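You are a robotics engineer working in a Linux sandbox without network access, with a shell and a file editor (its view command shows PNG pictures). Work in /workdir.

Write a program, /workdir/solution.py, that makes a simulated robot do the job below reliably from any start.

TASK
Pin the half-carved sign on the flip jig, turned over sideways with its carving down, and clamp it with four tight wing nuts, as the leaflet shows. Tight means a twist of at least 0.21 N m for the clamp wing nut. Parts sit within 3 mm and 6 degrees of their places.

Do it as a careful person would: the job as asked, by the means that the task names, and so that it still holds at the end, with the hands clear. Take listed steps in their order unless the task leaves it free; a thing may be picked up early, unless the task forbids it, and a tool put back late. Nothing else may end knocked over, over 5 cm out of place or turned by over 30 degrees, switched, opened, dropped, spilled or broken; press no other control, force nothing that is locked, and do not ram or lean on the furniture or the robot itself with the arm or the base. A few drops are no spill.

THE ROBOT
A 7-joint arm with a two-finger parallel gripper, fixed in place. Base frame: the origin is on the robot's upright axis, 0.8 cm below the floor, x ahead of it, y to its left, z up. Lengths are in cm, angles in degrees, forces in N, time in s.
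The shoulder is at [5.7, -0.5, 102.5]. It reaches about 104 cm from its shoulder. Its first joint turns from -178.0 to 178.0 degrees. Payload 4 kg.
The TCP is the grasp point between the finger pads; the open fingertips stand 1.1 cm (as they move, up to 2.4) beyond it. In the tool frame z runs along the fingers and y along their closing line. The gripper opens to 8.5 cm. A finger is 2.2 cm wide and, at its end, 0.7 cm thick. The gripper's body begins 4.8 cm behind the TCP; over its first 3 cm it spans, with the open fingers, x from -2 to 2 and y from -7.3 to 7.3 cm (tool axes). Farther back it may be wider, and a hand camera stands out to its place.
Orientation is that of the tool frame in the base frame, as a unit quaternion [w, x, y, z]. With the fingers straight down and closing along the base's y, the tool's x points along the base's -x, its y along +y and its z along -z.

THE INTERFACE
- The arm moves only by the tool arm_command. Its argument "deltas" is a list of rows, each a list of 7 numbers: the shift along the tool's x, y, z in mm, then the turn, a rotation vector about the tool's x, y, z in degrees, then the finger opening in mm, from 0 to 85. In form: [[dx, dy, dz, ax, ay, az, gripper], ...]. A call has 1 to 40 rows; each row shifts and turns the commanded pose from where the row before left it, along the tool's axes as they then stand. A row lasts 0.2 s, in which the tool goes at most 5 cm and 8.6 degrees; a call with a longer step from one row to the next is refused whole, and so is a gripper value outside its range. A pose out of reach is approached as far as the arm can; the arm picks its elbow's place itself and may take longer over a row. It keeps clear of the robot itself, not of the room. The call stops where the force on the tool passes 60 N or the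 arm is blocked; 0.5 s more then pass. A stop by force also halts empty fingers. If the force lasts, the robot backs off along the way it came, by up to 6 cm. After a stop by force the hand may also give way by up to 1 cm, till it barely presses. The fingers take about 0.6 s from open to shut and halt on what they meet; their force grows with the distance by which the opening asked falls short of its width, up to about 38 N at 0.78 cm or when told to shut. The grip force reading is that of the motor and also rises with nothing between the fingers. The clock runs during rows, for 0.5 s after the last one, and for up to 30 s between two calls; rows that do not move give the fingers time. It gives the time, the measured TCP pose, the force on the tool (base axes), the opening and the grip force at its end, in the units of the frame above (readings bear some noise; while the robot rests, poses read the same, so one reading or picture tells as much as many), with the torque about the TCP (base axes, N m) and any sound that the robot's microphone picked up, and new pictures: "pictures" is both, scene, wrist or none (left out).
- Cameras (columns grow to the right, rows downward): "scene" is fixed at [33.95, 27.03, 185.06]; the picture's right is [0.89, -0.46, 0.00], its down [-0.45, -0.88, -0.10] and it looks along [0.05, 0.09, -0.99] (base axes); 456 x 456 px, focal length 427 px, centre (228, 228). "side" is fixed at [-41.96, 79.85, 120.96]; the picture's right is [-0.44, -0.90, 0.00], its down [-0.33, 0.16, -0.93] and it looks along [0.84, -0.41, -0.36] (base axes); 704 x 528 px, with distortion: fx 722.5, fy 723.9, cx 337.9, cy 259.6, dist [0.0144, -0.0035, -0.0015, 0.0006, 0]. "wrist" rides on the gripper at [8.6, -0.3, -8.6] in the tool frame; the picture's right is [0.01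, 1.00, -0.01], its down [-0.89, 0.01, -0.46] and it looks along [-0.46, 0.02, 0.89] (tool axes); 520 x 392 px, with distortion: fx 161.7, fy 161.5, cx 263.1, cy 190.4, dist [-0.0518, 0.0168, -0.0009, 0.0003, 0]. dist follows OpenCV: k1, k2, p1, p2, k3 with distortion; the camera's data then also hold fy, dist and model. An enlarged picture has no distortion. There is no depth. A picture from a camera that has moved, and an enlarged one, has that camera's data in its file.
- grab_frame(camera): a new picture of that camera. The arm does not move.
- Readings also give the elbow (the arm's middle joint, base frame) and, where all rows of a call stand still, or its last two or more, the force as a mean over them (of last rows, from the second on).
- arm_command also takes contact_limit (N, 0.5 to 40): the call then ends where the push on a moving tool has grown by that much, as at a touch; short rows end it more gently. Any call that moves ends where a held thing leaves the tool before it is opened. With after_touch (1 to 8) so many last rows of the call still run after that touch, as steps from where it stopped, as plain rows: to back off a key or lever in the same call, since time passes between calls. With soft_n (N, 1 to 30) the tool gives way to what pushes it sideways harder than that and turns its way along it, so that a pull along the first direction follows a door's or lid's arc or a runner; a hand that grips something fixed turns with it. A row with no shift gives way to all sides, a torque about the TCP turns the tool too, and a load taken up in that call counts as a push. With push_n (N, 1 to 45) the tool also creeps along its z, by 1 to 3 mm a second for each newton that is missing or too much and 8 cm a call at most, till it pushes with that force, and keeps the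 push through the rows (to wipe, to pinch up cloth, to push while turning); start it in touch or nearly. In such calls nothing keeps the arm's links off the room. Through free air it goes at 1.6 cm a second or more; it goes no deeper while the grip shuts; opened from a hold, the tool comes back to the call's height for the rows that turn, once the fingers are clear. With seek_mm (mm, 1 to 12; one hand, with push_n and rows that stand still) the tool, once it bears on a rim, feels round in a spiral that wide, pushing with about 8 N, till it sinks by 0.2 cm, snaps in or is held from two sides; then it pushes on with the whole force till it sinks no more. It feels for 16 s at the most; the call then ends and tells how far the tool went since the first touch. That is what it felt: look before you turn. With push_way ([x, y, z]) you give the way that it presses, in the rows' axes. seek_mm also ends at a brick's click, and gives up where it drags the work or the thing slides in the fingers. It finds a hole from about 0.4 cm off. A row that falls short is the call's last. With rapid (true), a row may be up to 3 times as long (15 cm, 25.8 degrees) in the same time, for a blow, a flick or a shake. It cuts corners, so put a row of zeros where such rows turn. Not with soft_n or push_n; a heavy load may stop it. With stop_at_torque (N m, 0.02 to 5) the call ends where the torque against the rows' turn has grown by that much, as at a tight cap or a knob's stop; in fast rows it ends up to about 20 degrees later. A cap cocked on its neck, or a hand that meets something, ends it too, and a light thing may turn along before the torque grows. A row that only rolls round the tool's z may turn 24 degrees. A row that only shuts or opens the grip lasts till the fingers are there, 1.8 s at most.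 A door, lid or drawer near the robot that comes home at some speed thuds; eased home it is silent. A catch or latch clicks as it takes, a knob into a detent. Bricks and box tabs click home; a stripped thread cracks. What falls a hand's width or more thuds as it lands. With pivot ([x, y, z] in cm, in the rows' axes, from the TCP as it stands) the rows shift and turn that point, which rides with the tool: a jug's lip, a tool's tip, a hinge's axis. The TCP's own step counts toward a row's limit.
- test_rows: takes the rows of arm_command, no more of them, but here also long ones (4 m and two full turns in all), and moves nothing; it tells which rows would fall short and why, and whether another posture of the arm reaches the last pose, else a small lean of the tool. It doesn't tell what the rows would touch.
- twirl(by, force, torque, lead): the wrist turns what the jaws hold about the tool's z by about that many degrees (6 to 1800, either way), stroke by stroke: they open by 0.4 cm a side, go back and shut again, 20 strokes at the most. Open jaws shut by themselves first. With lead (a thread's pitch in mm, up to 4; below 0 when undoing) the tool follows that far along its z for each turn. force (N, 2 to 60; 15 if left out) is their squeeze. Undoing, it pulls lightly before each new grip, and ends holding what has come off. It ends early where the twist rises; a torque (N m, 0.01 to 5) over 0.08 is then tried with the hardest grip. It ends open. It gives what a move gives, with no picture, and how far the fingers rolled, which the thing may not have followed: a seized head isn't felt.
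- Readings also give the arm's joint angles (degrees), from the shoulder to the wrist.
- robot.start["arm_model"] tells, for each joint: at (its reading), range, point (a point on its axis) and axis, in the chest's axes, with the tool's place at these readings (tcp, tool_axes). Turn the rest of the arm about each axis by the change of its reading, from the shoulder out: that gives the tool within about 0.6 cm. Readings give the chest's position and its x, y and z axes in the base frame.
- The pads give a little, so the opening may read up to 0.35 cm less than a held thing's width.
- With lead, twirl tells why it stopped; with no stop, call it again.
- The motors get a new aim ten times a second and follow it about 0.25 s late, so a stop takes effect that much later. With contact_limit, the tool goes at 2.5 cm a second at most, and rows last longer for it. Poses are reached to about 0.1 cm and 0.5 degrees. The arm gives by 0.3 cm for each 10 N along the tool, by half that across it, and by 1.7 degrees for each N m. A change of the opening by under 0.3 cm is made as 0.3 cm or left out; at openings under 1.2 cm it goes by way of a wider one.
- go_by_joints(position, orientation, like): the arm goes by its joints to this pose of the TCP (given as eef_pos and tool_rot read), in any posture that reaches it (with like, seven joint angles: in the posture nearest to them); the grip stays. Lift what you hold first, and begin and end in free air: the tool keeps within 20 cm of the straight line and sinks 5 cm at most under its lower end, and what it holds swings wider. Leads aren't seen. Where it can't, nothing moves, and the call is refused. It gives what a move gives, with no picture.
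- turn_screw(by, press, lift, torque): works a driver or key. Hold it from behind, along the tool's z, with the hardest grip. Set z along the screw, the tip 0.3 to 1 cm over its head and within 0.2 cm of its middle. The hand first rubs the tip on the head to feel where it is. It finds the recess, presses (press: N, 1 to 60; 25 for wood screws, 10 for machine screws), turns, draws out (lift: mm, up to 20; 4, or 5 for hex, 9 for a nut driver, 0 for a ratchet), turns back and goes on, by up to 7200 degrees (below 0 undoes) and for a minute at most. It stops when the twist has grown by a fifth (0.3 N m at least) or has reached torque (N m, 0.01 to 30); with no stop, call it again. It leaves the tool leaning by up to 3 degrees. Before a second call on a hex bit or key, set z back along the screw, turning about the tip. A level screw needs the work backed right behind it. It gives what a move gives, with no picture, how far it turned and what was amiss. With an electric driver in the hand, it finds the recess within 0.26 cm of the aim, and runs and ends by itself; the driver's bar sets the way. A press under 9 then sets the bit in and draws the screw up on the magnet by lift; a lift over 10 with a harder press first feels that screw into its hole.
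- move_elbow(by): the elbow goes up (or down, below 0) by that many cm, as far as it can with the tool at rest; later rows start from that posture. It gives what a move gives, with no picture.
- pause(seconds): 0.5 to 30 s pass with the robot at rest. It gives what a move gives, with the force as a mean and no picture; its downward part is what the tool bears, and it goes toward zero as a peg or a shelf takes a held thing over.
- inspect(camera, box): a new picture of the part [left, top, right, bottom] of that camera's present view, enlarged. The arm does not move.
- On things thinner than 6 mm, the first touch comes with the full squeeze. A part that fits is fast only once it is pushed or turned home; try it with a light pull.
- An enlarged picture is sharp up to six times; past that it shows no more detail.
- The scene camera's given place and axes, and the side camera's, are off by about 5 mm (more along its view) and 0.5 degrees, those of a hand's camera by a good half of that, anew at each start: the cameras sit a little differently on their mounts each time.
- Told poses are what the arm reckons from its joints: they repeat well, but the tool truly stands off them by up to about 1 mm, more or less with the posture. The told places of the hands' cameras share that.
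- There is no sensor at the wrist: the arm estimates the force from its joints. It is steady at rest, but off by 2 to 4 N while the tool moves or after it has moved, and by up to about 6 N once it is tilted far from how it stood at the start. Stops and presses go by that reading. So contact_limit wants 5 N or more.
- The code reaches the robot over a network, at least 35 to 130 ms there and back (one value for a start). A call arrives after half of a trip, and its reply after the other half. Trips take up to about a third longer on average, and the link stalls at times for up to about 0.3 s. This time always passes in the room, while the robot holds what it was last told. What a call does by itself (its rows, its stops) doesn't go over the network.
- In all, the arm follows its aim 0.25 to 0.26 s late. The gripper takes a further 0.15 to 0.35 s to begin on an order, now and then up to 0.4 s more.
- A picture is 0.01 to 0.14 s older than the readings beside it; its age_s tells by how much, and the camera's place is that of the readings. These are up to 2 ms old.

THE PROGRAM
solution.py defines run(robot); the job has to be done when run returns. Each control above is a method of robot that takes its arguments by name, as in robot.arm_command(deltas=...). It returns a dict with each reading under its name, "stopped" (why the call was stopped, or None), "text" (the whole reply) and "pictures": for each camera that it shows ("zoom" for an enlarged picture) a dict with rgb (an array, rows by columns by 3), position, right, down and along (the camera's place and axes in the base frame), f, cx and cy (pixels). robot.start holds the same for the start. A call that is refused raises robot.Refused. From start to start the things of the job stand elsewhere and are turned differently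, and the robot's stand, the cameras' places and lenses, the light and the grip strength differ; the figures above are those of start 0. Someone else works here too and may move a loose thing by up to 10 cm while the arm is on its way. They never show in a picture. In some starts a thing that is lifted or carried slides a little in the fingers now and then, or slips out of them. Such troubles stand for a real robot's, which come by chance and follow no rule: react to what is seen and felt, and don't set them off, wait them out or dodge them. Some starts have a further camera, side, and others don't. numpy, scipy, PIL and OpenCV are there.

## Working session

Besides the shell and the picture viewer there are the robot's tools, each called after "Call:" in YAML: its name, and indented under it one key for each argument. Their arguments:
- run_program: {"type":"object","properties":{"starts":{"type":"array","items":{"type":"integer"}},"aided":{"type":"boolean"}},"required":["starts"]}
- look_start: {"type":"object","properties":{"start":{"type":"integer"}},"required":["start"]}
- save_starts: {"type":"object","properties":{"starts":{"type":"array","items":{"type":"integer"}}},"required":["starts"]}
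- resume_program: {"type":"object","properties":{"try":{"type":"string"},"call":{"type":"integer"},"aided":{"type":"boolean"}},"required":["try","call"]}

Start 0 reads:
clock: 0.0
eef_pos: [43.45, 10.51, 111.61]
tool_rot: [0.0, 0.0, 1.0, 0.0]
ft_force: [0.0, 0.0, 0.0]
ft_torque: [0.0, 0.0, 0.0]
width: 8.53
finger_force: 0.1
joint angles: [-30.6, 21.7, -68.5, 80.6, 20.1, 91.0, 144.0]
elbow: [18.4, -8.4, 141.81]
chest position: [-0.0, -0.0, 102.48]
chest axes: [[1.0, -0.0005, 0.0], [0.0005, 1.0, 0.0], [0.0, 0.0, 1.0]]
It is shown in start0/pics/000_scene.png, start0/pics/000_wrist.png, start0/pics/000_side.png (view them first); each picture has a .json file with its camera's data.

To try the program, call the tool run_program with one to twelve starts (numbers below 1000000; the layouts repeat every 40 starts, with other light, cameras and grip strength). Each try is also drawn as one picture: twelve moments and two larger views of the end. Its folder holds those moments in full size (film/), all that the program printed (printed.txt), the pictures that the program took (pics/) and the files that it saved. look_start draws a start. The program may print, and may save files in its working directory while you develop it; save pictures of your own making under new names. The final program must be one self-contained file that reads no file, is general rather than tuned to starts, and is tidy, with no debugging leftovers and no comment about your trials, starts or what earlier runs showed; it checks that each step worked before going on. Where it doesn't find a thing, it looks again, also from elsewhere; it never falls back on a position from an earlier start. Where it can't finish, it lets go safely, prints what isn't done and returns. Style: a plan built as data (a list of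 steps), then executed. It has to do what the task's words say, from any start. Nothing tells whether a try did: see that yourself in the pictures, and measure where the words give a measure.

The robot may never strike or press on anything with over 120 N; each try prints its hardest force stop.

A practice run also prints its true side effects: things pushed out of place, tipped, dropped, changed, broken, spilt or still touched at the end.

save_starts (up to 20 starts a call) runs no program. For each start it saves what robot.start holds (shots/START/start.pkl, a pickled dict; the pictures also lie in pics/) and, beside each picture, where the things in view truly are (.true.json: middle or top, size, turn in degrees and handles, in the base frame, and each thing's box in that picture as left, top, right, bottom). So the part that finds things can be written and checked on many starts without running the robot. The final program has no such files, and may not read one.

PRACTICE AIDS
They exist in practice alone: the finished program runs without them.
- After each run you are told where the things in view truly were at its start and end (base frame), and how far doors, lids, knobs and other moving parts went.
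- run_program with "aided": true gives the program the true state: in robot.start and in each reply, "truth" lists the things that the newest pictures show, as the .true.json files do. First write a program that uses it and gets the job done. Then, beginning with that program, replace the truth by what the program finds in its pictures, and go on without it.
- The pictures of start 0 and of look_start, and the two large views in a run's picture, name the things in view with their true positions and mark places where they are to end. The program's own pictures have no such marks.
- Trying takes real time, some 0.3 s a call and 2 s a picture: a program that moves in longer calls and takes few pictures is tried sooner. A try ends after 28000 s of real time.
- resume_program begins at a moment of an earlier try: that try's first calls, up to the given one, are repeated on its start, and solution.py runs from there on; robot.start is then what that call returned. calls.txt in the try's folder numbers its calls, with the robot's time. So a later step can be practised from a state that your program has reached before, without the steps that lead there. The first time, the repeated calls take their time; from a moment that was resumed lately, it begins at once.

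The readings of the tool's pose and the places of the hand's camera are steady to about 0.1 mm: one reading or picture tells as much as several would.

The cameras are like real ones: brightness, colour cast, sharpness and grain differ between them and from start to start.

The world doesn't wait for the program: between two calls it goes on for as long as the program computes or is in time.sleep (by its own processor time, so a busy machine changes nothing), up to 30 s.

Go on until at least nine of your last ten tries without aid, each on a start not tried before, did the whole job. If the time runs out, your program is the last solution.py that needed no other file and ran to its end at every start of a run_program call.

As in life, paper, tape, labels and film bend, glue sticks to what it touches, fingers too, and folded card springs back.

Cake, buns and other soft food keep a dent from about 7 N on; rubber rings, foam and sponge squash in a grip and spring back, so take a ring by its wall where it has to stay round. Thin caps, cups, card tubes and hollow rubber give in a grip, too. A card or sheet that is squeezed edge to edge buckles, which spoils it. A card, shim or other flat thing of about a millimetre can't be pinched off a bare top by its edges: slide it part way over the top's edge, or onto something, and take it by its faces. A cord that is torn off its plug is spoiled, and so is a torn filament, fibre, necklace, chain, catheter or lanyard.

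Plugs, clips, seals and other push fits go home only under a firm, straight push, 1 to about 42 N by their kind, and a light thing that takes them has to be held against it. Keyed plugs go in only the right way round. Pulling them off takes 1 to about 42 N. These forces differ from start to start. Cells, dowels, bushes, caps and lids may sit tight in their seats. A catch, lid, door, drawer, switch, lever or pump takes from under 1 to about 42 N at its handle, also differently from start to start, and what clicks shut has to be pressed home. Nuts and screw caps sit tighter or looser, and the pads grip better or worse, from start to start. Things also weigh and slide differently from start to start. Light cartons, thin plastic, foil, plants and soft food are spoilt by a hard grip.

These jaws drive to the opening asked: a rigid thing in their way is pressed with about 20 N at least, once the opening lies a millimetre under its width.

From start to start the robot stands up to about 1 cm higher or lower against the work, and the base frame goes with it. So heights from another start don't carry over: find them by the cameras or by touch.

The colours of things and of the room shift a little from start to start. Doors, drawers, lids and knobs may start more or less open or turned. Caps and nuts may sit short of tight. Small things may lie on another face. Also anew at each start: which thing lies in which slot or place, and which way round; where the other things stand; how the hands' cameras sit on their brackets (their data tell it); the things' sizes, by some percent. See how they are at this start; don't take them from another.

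```bash
cd /workdir; ls -laR . | head -50; cat start0/pics/*.json; nproc; free -g; python3 -c "import cv2, scipy, numpy; print(cv2.__version__, scipy.__version__, numpy.__version__)"
```

```text
.:
total 16
drwxr-xr-x  4 agent agent 4096 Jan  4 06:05 .
drwxr-xr-x 22 root  root  4096 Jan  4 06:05 ..
drwxr-xr-x  2 agent agent 4096 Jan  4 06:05 pics
drwxr-xr-x  3 agent agent 4096 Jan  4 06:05 start0

./pics:
total 8
drwxr-xr-x 2 agent agent 4096 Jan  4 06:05 .
drwxr-xr-x 4 agent agent 4096 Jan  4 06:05 ..

./start0:
total 12
drwxr-xr-x 3 agent agent 4096 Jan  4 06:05 .
drwxr-xr-x 4 agent agent 4096 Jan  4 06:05 ..
drwxr-xr-x 2 agent agent 4096 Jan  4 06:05 pics

./start0/pics:
total 1044
drwxr-xr-x 2 agent agent   4096 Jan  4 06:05 .
drwxr-xr-x 3 agent agent   4096 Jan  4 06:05 ..
-rw-r--r-- 1 agent agent    195 Jan  1  1970 000_scene.json
-rw-r--r-- 1 agent agent 290000 Jan  1  1970 000_scene.png
-rw-r--r-- 1 agent agent    277 Jan  1  1970 000_side.json
-rw-r--r-- 1 agent agent 457626 Jan  1  1970 000_side.png
-rw-r--r-- 1 agent agent    275 Jan  1  1970 000_wrist.json
-rw-r--r-- 1 agent agent 295084 Jan  1  1970 000_wrist.png
{"position": [33.95, 27.03, 185.06], "right": [0.8895, -0.457, 0.0], "down": [-0.4545, -0.8847, -0.1038], "along": [0.0474, 0.0923, -0.9946], "f": 427.3, "cx": 228.0, "cy": 228.0, "age_s": 0.074}{"position": [-41.96, 79.85, 120.96], "right": [-0.4353, -0.9003, 0.0], "down": [-0.3257, 0.1575, -0.9323], "along": [0.8393, -0.4058, -0.3618], "f": 722.5, "cx": 337.9, "cy": 259.6, "fy": 723.9, "dist": [0.0144, -0.0035, -0.0015, 0.0006, 0], "model": "radial", "age_s": 0.043}{"position": [34.97, 10.21, 120.32], "right": [-0.0145, 0.9999, 0.0111], "down": [0.8902, 0.0078, 0.4555], "along": [0.4554, 0.0165, -0.8901], "f": 161.7, "cx": 263.1, "cy": 190.4, "fy":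 161.5, "dist": [-0.0518, 0.0168, -0.0009, 0.0003, 0], "model": "radial", "age_s": 0.037}2
               total        used        free      shared  buff/cache   available
Mem:               3           0           3           0           0           3
Swap:              0           0           0
4.12.0 1.16.1 2.3.5
```

View /workdir/start0/pics/000_scene.png

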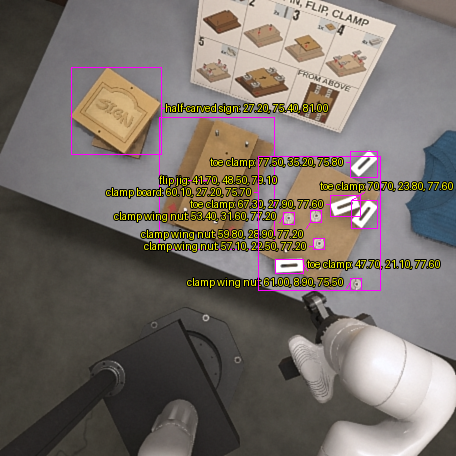

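View /workdir/start0/pics/000_wrist.png

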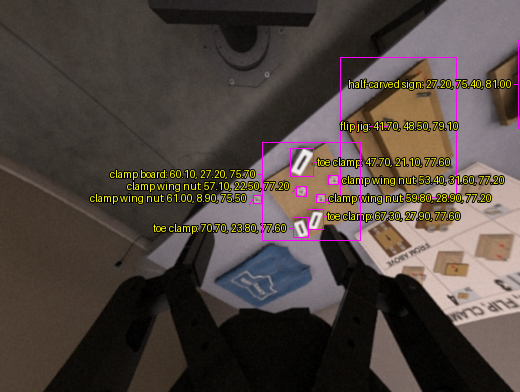

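View /workdir/start0/pics/000_side.png

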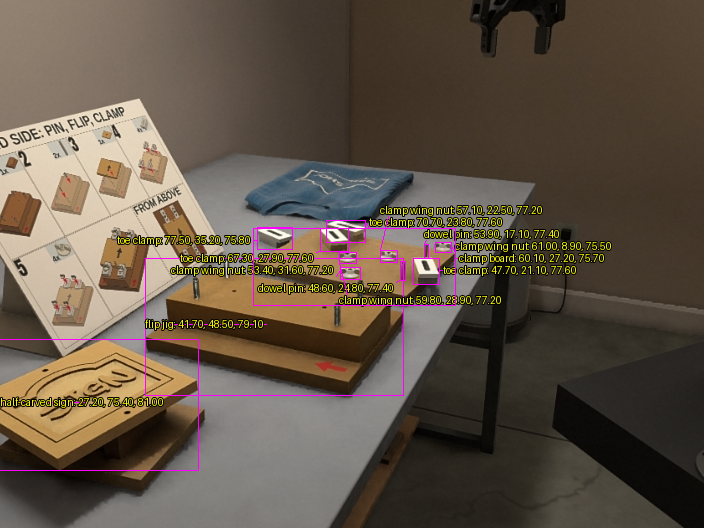

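Call:
save_starts:
  starts: [0,1,2,3,4,5,6,7,8,9,10,11,12,13,14,15,16,17,18,19]

```text
shots/0: start.pkl, pics/000_scene.true.json, pics/000_wrist.true.json, pics/000_side.true.json
shots/1: start.pkl, pics/000_scene.true.json, pics/000_wrist.true.json, pics/000_side.true.json
shots/2: start.pkl, pics/000_scene.true.json, pics/000_wrist.true.json, pics/000_side.true.json
shots/3: start.pkl, pics/000_scene.true.json, pics/000_wrist.true.json, pics/000_side.true.json
shots/4: start.pkl, pics/000_scene.true.json, pics/000_wrist.true.json, pics/000_side.true.json
shots/5: start.pkl, pics/000_scene.true.json, pics/000_wrist.true.json, pics/000_side.true.json
shots/6: start.pkl, pics/000_scene.true.json, pics/000_wrist.true.json, pics/000_side.true.json
shots/7: start.pkl, pics/000_scene.true.json, pics/000_wrist.true.json, pics/000_side.true.json
shots/8: start.pkl, pics/000_scene.true.json, pics/000_wrist.true.json, pics/000_side.true.json
shots/9: start.pkl, pics/000_scene.true.json, pics/000_wrist.true.json, pics/000_side.true.json
shots/10: start.pkl, pics/000_scene.true.json, pics/000_wrist.true.json, pics/000_side.true.json
shots/11: start.pkl, pics/000_scene.true.json, pics/000_wrist.true.json, pics/000_side.true.json
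shots/12: start.pkl, pics/000_scene.true.json, pics/000_wrist.true.json, pics/000_side.true.json
shots/13: start.pkl, pics/000_scene.true.json, pics/000_wrist.true.json, pics/000_side.true.json
shots/14: start.pkl, pics/000_scene.true.json, pics/000_wrist.true.json, pics/000_side.true.json
shots/15: start.pkl, pics/000_scene.true.json, pics/000_wrist.true.json, pics/000_side.true.json
shots/16: start.pkl, pics/000_scene.true.json, pics/000_wrist.true.json, pics/000_side.true.json
shots/17: start.pkl, pics/000_scene.true.json, pics/000_wrist.true.json, pics/000_side.true.json
shots/18: start.pkl, pics/000_scene.true.json, pics/000_wrist.true.json, pics/000_side.true.json
shots/19: start.pkl, pics/000_scene.true.json, pics/000_wrist.true.json, pics/000_side.true.json
```

```bash
cd /workdir; ls -R shots/0; cat shots/0/pics/*.true.json; python3 -c "
import pickle
s=pickle.load(open('shots/0/start.pkl','rb'))
for k,v in s.items():
    if k=='pictures':
        for c,p in v.items():
            print(c,{a:(b if a!='rgb' else b.shape) for a,b in p.items()})
    else: print(k,v)
"
```

```text
shots/0:
pics
start.pkl

shots/0/pics:
000_scene.json
000_scene.png
000_scene.true.json
000_side.json
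000_side.png
000_side.true.json
000_wrist.json
000_wrist.png
000_wrist.true.json
{"time_s": 0.0, "things": [{"name": "flip jig", "centre": [41.7, 48.5, 79.1], "size": [20.7, 29.0, 8.6], "yaw": -49.0, "tilt": 0, "foot_top_z": [74.8, 83.5], "box": [159, 117, 274, 249]}, {"name": "half-carved sign", "centre": [27.2, 75.4, 81.0], "size": [16.6, 15.5, 1.2], "yaw": -62.0, "tilt": 0, "foot_top_z": [80.3, 81.6], "box": [71, 67, 161, 154]}, {"name": "dowel pin", "centre": [48.6, 24.8, 77.4], "size": [0.6, 0.6, 4.1], "yaw": 136.0, "tilt": 0, "foot_top_z": [75.3, 79.5]}, {"name": "dowel pin", "centre": [53.9, 17.1, 77.4], "size": [0.6, 0.6, 4.1], "yaw": 160.0, "tilt": 0, "foot_top_z": [75.3, 79.5]}, {"name": "toe clamp", "centre": [47.7, 21.1, 77.6], "size": [3.1, 6.8, 2.0], "yaw": -114.0, "tilt": 0, "foot_top_z": [76.6, 78.6], "box": [275, 259, 303, 273]}, {"name": "toe clamp", "centre": [70.7, 23.8, 77.6], "size": [3.1, 6.8, 2.0], "yaw": 114.0, "tilt": 0, "foot_top_z": [76.6, 78.6], "box": [351, 200, 377, 228]}, {"name": "toe clamp", "centre": [77.5, 35.2, 75.8], "size": [3.1, 6.8, 2.0], "yaw": -74.0, "tilt": 0, "foot_top_z": [74.8, 76.8], "box": [350, 151, 377, 177]}, {"name": "toe clamp", "centre": [67.3, 27.9, 77.6], "size": [3.1, 6.8, 2.0], "yaw": 82.0, "tilt": 0, "foot_top_z": [76.6, 78.6], "box": [330, 195, 360, 216]}, {"name": "clamp wing nut", "centre": [53.4, 31.6, 77.2], "size": [3.0, 2.5, 1.3], "yaw": 57.0, "tilt": 0, "foot_top_z": [76.6, 77.9], "box": [283, 212, 294, 224]}, {"name": "clamp wing nut", "centre": [59.8, 28.9, 77.2], "size": [3.0, 2.5, 1.3], "yaw": 58.0, "tilt": 0, "foot_top_z": [76.6, 77.9], "box": [310, 210, 321, 222]}, {"name": "clamp wing nut", "centre": [61.0, 8.9, 75.5], "size": [3.0, 2.5, 1.3], "yaw": -123.0, "tilt": 0, "foot_top_z": [74.8, 76.1],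 "box": [350, 278, 361, 290]}, {"name": "clamp wing nut", "centre": [57.1, 22.5, 77.2], "size": [3.0, 2.5, 1.3], "yaw": -155.0, "tilt": 0, "foot_top_z": [76.6, 77.9], "box": [313, 238, 324, 249]}, {"name": "clamp board", "centre": [60.1, 27.2, 75.7], "size": [20.7, 28.0, 1.8], "yaw": -55.0, "tilt": 0, "foot_top_z": [74.8, 76.6], "box": [258, 156, 380, 290]}]}{"time_s": 0.0, "things": [{"name": "flip jig", "centre": [41.7, 48.5, 79.1], "size": [20.7, 29.0, 8.6], "yaw": -49.0, "tilt": 0, "foot_top_z": [74.8, 83.5], "box": [145, 258, 403, 395]}, {"name": "half-carved sign", "centre": [27.2, 75.4, 81.0], "size": [16.6, 15.5, 1.2], "yaw": -62.0, "tilt": 0, "foot_top_z": [80.3, 81.6], "box": [-30, 339, 198, 470]}, {"name": "dowel pin", "centre": [48.6, 24.8, 77.4], "size": [0.6, 0.6, 4.1], "yaw": 136.0, "tilt": 0, "foot_top_z": [75.3, 79.5], "box": [400, 261, 405, 280]}, {"name": "dowel pin", "centre": [53.9, 17.1, 77.4], "size": [0.6, 0.6, 4.1], "yaw": 160.0, "tilt": 0, "foot_top_z": [75.3, 79.5], "box": [424, 244, 428, 258]}, {"name": "toe clamp", "centre": [47.7, 21.1, 77.6], "size": [3.1, 6.8, 2.0], "yaw": -114.0, "tilt": 0, "foot_top_z": [76.6, 78.6], "box": [413, 258, 439, 284]}, {"name": "toe clamp", "centre": [70.7, 23.8, 77.6], "size": [3.1, 6.8, 2.0], "yaw": 114.0, "tilt": 0, "foot_top_z": [76.6, 78.6], "box": [326, 220, 365, 242]}, {"name": "toe clamp", "centre": [77.5, 35.2, 75.8], "size": [3.1, 6.8, 2.0], "yaw": -74.0, "tilt": 0, "foot_top_z": [74.8, 76.8], "box": [257, 227, 292, 249]}, {"name": "toe clamp", "centre": [67.3, 27.9, 77.6], "size": [3.1, 6.8, 2.0], "yaw": 82.0, "tilt": 0, "foot_top_z": [76.6, 78.6], "box": [320, 228, 348, 251]}, {"name": "clamp wing nut", "centre": [53.4, 31.6, 77.2], "size": [3.0, 2.5, 1.3], "yaw": 57.0, "tilt": 0, "foot_top_z": [76.6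, 77.9], "box": [340, 267, 360, 279]}, {"name": "clamp wing nut", "centre": [59.8, 28.9, 77.2], "size": [3.0, 2.5, 1.3], "yaw": 58.0, "tilt": 0, "foot_top_z": [76.6, 77.9], "box": [339, 252, 356, 263]}, {"name": "clamp wing nut", "centre": [61.0, 8.9, 75.5], "size": [3.0, 2.5, 1.3], "yaw": -123.0, "tilt": 0, "foot_top_z": [74.8, 76.1], "box": [435, 242, 451, 252]}, {"name": "clamp wing nut", "centre": [57.1, 22.5, 77.2], "size": [3.0, 2.5, 1.3], "yaw": -155.0, "tilt": 0, "foot_top_z": [76.6, 77.9], "box": [380, 250, 397, 262]}, {"name": "clamp board", "centre": [60.1, 27.2, 75.7], "size": [20.7, 28.0, 1.8], "yaw": -55.0, "tilt": 0, "foot_top_z": [74.8, 76.6], "box": [253, 228, 455, 305]}]}{"time_s": 0.0, "things": [{"name": "flip jig", "centre": [41.7, 48.5, 79.1], "size": [20.7, 29.0, 8.6], "yaw": -49.0, "tilt": 0, "foot_top_z": [74.8, 83.5], "box": [340, 57, 456, 197]}, {"name": "half-carved sign", "centre": [27.2, 75.4, 81.0], "size": [16.6, 15.5, 1.2], "yaw": -62.0, "tilt": 0, "foot_top_z": [80.3, 81.6], "box": [518, 40, 559, 128]}, {"name": "dowel pin", "centre": [48.6, 24.8, 77.4], "size": [0.6, 0.6, 4.1], "yaw": 136.0, "tilt": 0, "foot_top_z": [75.3, 79.5]}, {"name": "dowel pin", "centre": [53.9, 17.1, 77.4], "size": [0.6, 0.6, 4.1], "yaw": 160.0, "tilt": 0, "foot_top_z": [75.3, 79.5]}, {"name": "toe clamp", "centre": [47.7, 21.1, 77.6], "size": [3.1, 6.8, 2.0], "yaw": -114.0, "tilt": 0, "foot_top_z": [76.6, 78.6], "box": [290, 148, 313, 176]}, {"name": "toe clamp", "centre": [70.7, 23.8, 77.6], "size": [3.1, 6.8, 2.0], "yaw": 114.0, "tilt": 0, "foot_top_z": [76.6, 78.6], "box": [293, 217, 308, 237]}, {"name": "toe clamp", "centre": [77.5, 35.2, 75.8], "size": [3.1, 6.8, 2.0], "yaw": -74.0, "tilt": 0, "foot_top_z": [74.8, 76.8]}, {"name": "toe clamp", "centre": [67.3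, 27.9, 77.6], "size": [3.1, 6.8, 2.0], "yaw": 82.0, "tilt": 0, "foot_top_z": [76.6, 78.6], "box": [307, 209, 323, 229]}, {"name": "clamp wing nut", "centre": [53.4, 31.6, 77.2], "size": [3.0, 2.5, 1.3], "yaw": 57.0, "tilt": 0, "foot_top_z": [76.6, 77.9], "box": [328, 175, 338, 184]}, {"name": "clamp wing nut", "centre": [59.8, 28.9, 77.2], "size": [3.0, 2.5, 1.3], "yaw": 58.0, "tilt": 0, "foot_top_z": [76.6, 77.9], "box": [316, 194, 325, 202]}, {"name": "clamp wing nut", "centre": [61.0, 8.9, 75.5], "size": [3.0, 2.5, 1.3], "yaw": -123.0, "tilt": 0, "foot_top_z": [74.8, 76.1], "box": [253, 195, 261, 203]}, {"name": "clamp wing nut", "centre": [57.1, 22.5, 77.2], "size": [3.0, 2.5, 1.3], "yaw": -155.0, "tilt": 0, "foot_top_z": [76.6, 77.9], "box": [296, 186, 306, 196]}, {"name": "clamp board", "centre": [60.1, 27.2, 75.7], "size": [20.7, 28.0, 1.8], "yaw": -55.0, "tilt": 0, "foot_top_z": [74.8, 76.6], "box": [262, 142, 360, 240]}]}stopped None
text clock: 0.0
eef_pos: [43.45, 10.51, 111.61]
tool_rot: [0.0, 0.0, 1.0, 0.0]
ft_force: [0.0, 0.0, 0.0]
ft_torque: [0.0, 0.0, 0.0]
width: 8.53
finger_force: 0.1
joint angles: [-30.6, 21.7, -68.5, 80.6, 20.1, 91.0, 144.0]
elbow: [18.4, -8.4, 141.81]
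chest position: [-0.0, -0.0, 102.48]
chest axes: [[1.0, -0.0005, 0.0], [0.0005, 1.0, 0.0], [0.0, 0.0, 1.0]]
clock 0.0
eef_pos [43.45, 10.51, 111.61]
tool_rot [0.0, 0.0, 1.0, 0.0]
ft_force [0.0, 0.0, 0.0]
ft_torque [0.0, 0.0, 0.0]
width 8.53
finger_force 0.1
joint angles [-30.6, 21.7, -68.5, 80.6, 20.1, 91.0, 144.0]
elbow [18.4, -8.4, 141.81]
chest position [-0.0, -0.0, 102.48]
chest axes [[1.0, -0.0005, 0.0], [0.0005, 1.0, 0.0], [0.0, 0.0, 1.0]]
scene {'position': array([ 33.95,  27.03, 185.06]), 'right': array([ 0.8895, -0.457 ,  0.    ]), 'down': array([-0.4545, -0.8847, -0.1038]), 'along': array([ 0.0474,  0.0923, -0.9946]), 'f': 427.3, 'cx': 228.0, 'cy': 228.0, 'age_s': 0.074, 'rgb': (456, 456, 3)}
wrist {'position': array([ 34.97,  10.21, 120.32]), 'right': array([-0.0145,  0.9999,  0.0111]), 'down': array([0.8902, 0.0078, 0.4555]), 'along': array([ 0.4554,  0.0165, -0.8901]), 'f': 161.7, 'cx': 263.1, 'cy': 190.4, 'fy': 161.5, 'dist': array([-0.0518,  0.0168, -0.0009,  0.0003,  0.    ]), 'model': 'radial', 'age_s': 0.037, 'rgb': (392, 520, 3)}
side {'position': array([-41.96,  79.85, 120.96]), 'right': array([-0.4353, -0.9003,  0.    ]), 'down': array([-0.3257,  0.1575, -0.9323]), 'along': array([ 0.8393, -0.4058, -0.3618]), 'f': 722.5, 'cx': 337.9, 'cy': 259.6, 'fy': 723.9, 'dist': array([ 0.0144, -0.0035, -0.0015,  0.0006,  0.    ]), 'model': 'radial', 'age_s': 0.043, 'rgb': (528, 704, 3)}
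arm_model {'at': [-30.63, 21.65, -68.45, 80.64, 20.09, 91.01, 144.0], 'range': [[-175.0, 175.0], [-126.0, 126.0], [-175.0, 175.0], [2.0, 145.0], [-175.0, 175.0], [-117.0, 117.0], [-175.0, 175.0]], 'point': [[6.0, 0.0, -12.84], [5.73, -0.46, 0.0], [12.08, -4.97, 19.55], [18.4, -8.44, 39.33], [34.91, 4.29, 39.91], [43.47, 10.52, 40.09], [43.46, 10.53, 23.35]], 'axis': [[0.0, 0.0, 1.0], [0.5095, 0.8605, 0.0], [-0.3175, 0.188, -0.9294], [-0.5567, 0.7565, 0.3432], [-0.8091, -0.5875, -0.0174], [-0.5876, 0.8092, -0.0003], [0.0001, 0.0004, 1.0]], 'slides': [False, False, False, False, False, False, False], 'tcp': [43.46, 10.53, 9.14], 'tool_axes': [[-1.0, 0.0002, 0.0001], [0.0002, 1.0, -0.0004], [-0.0001, -0.0004, -1.0]]}
```

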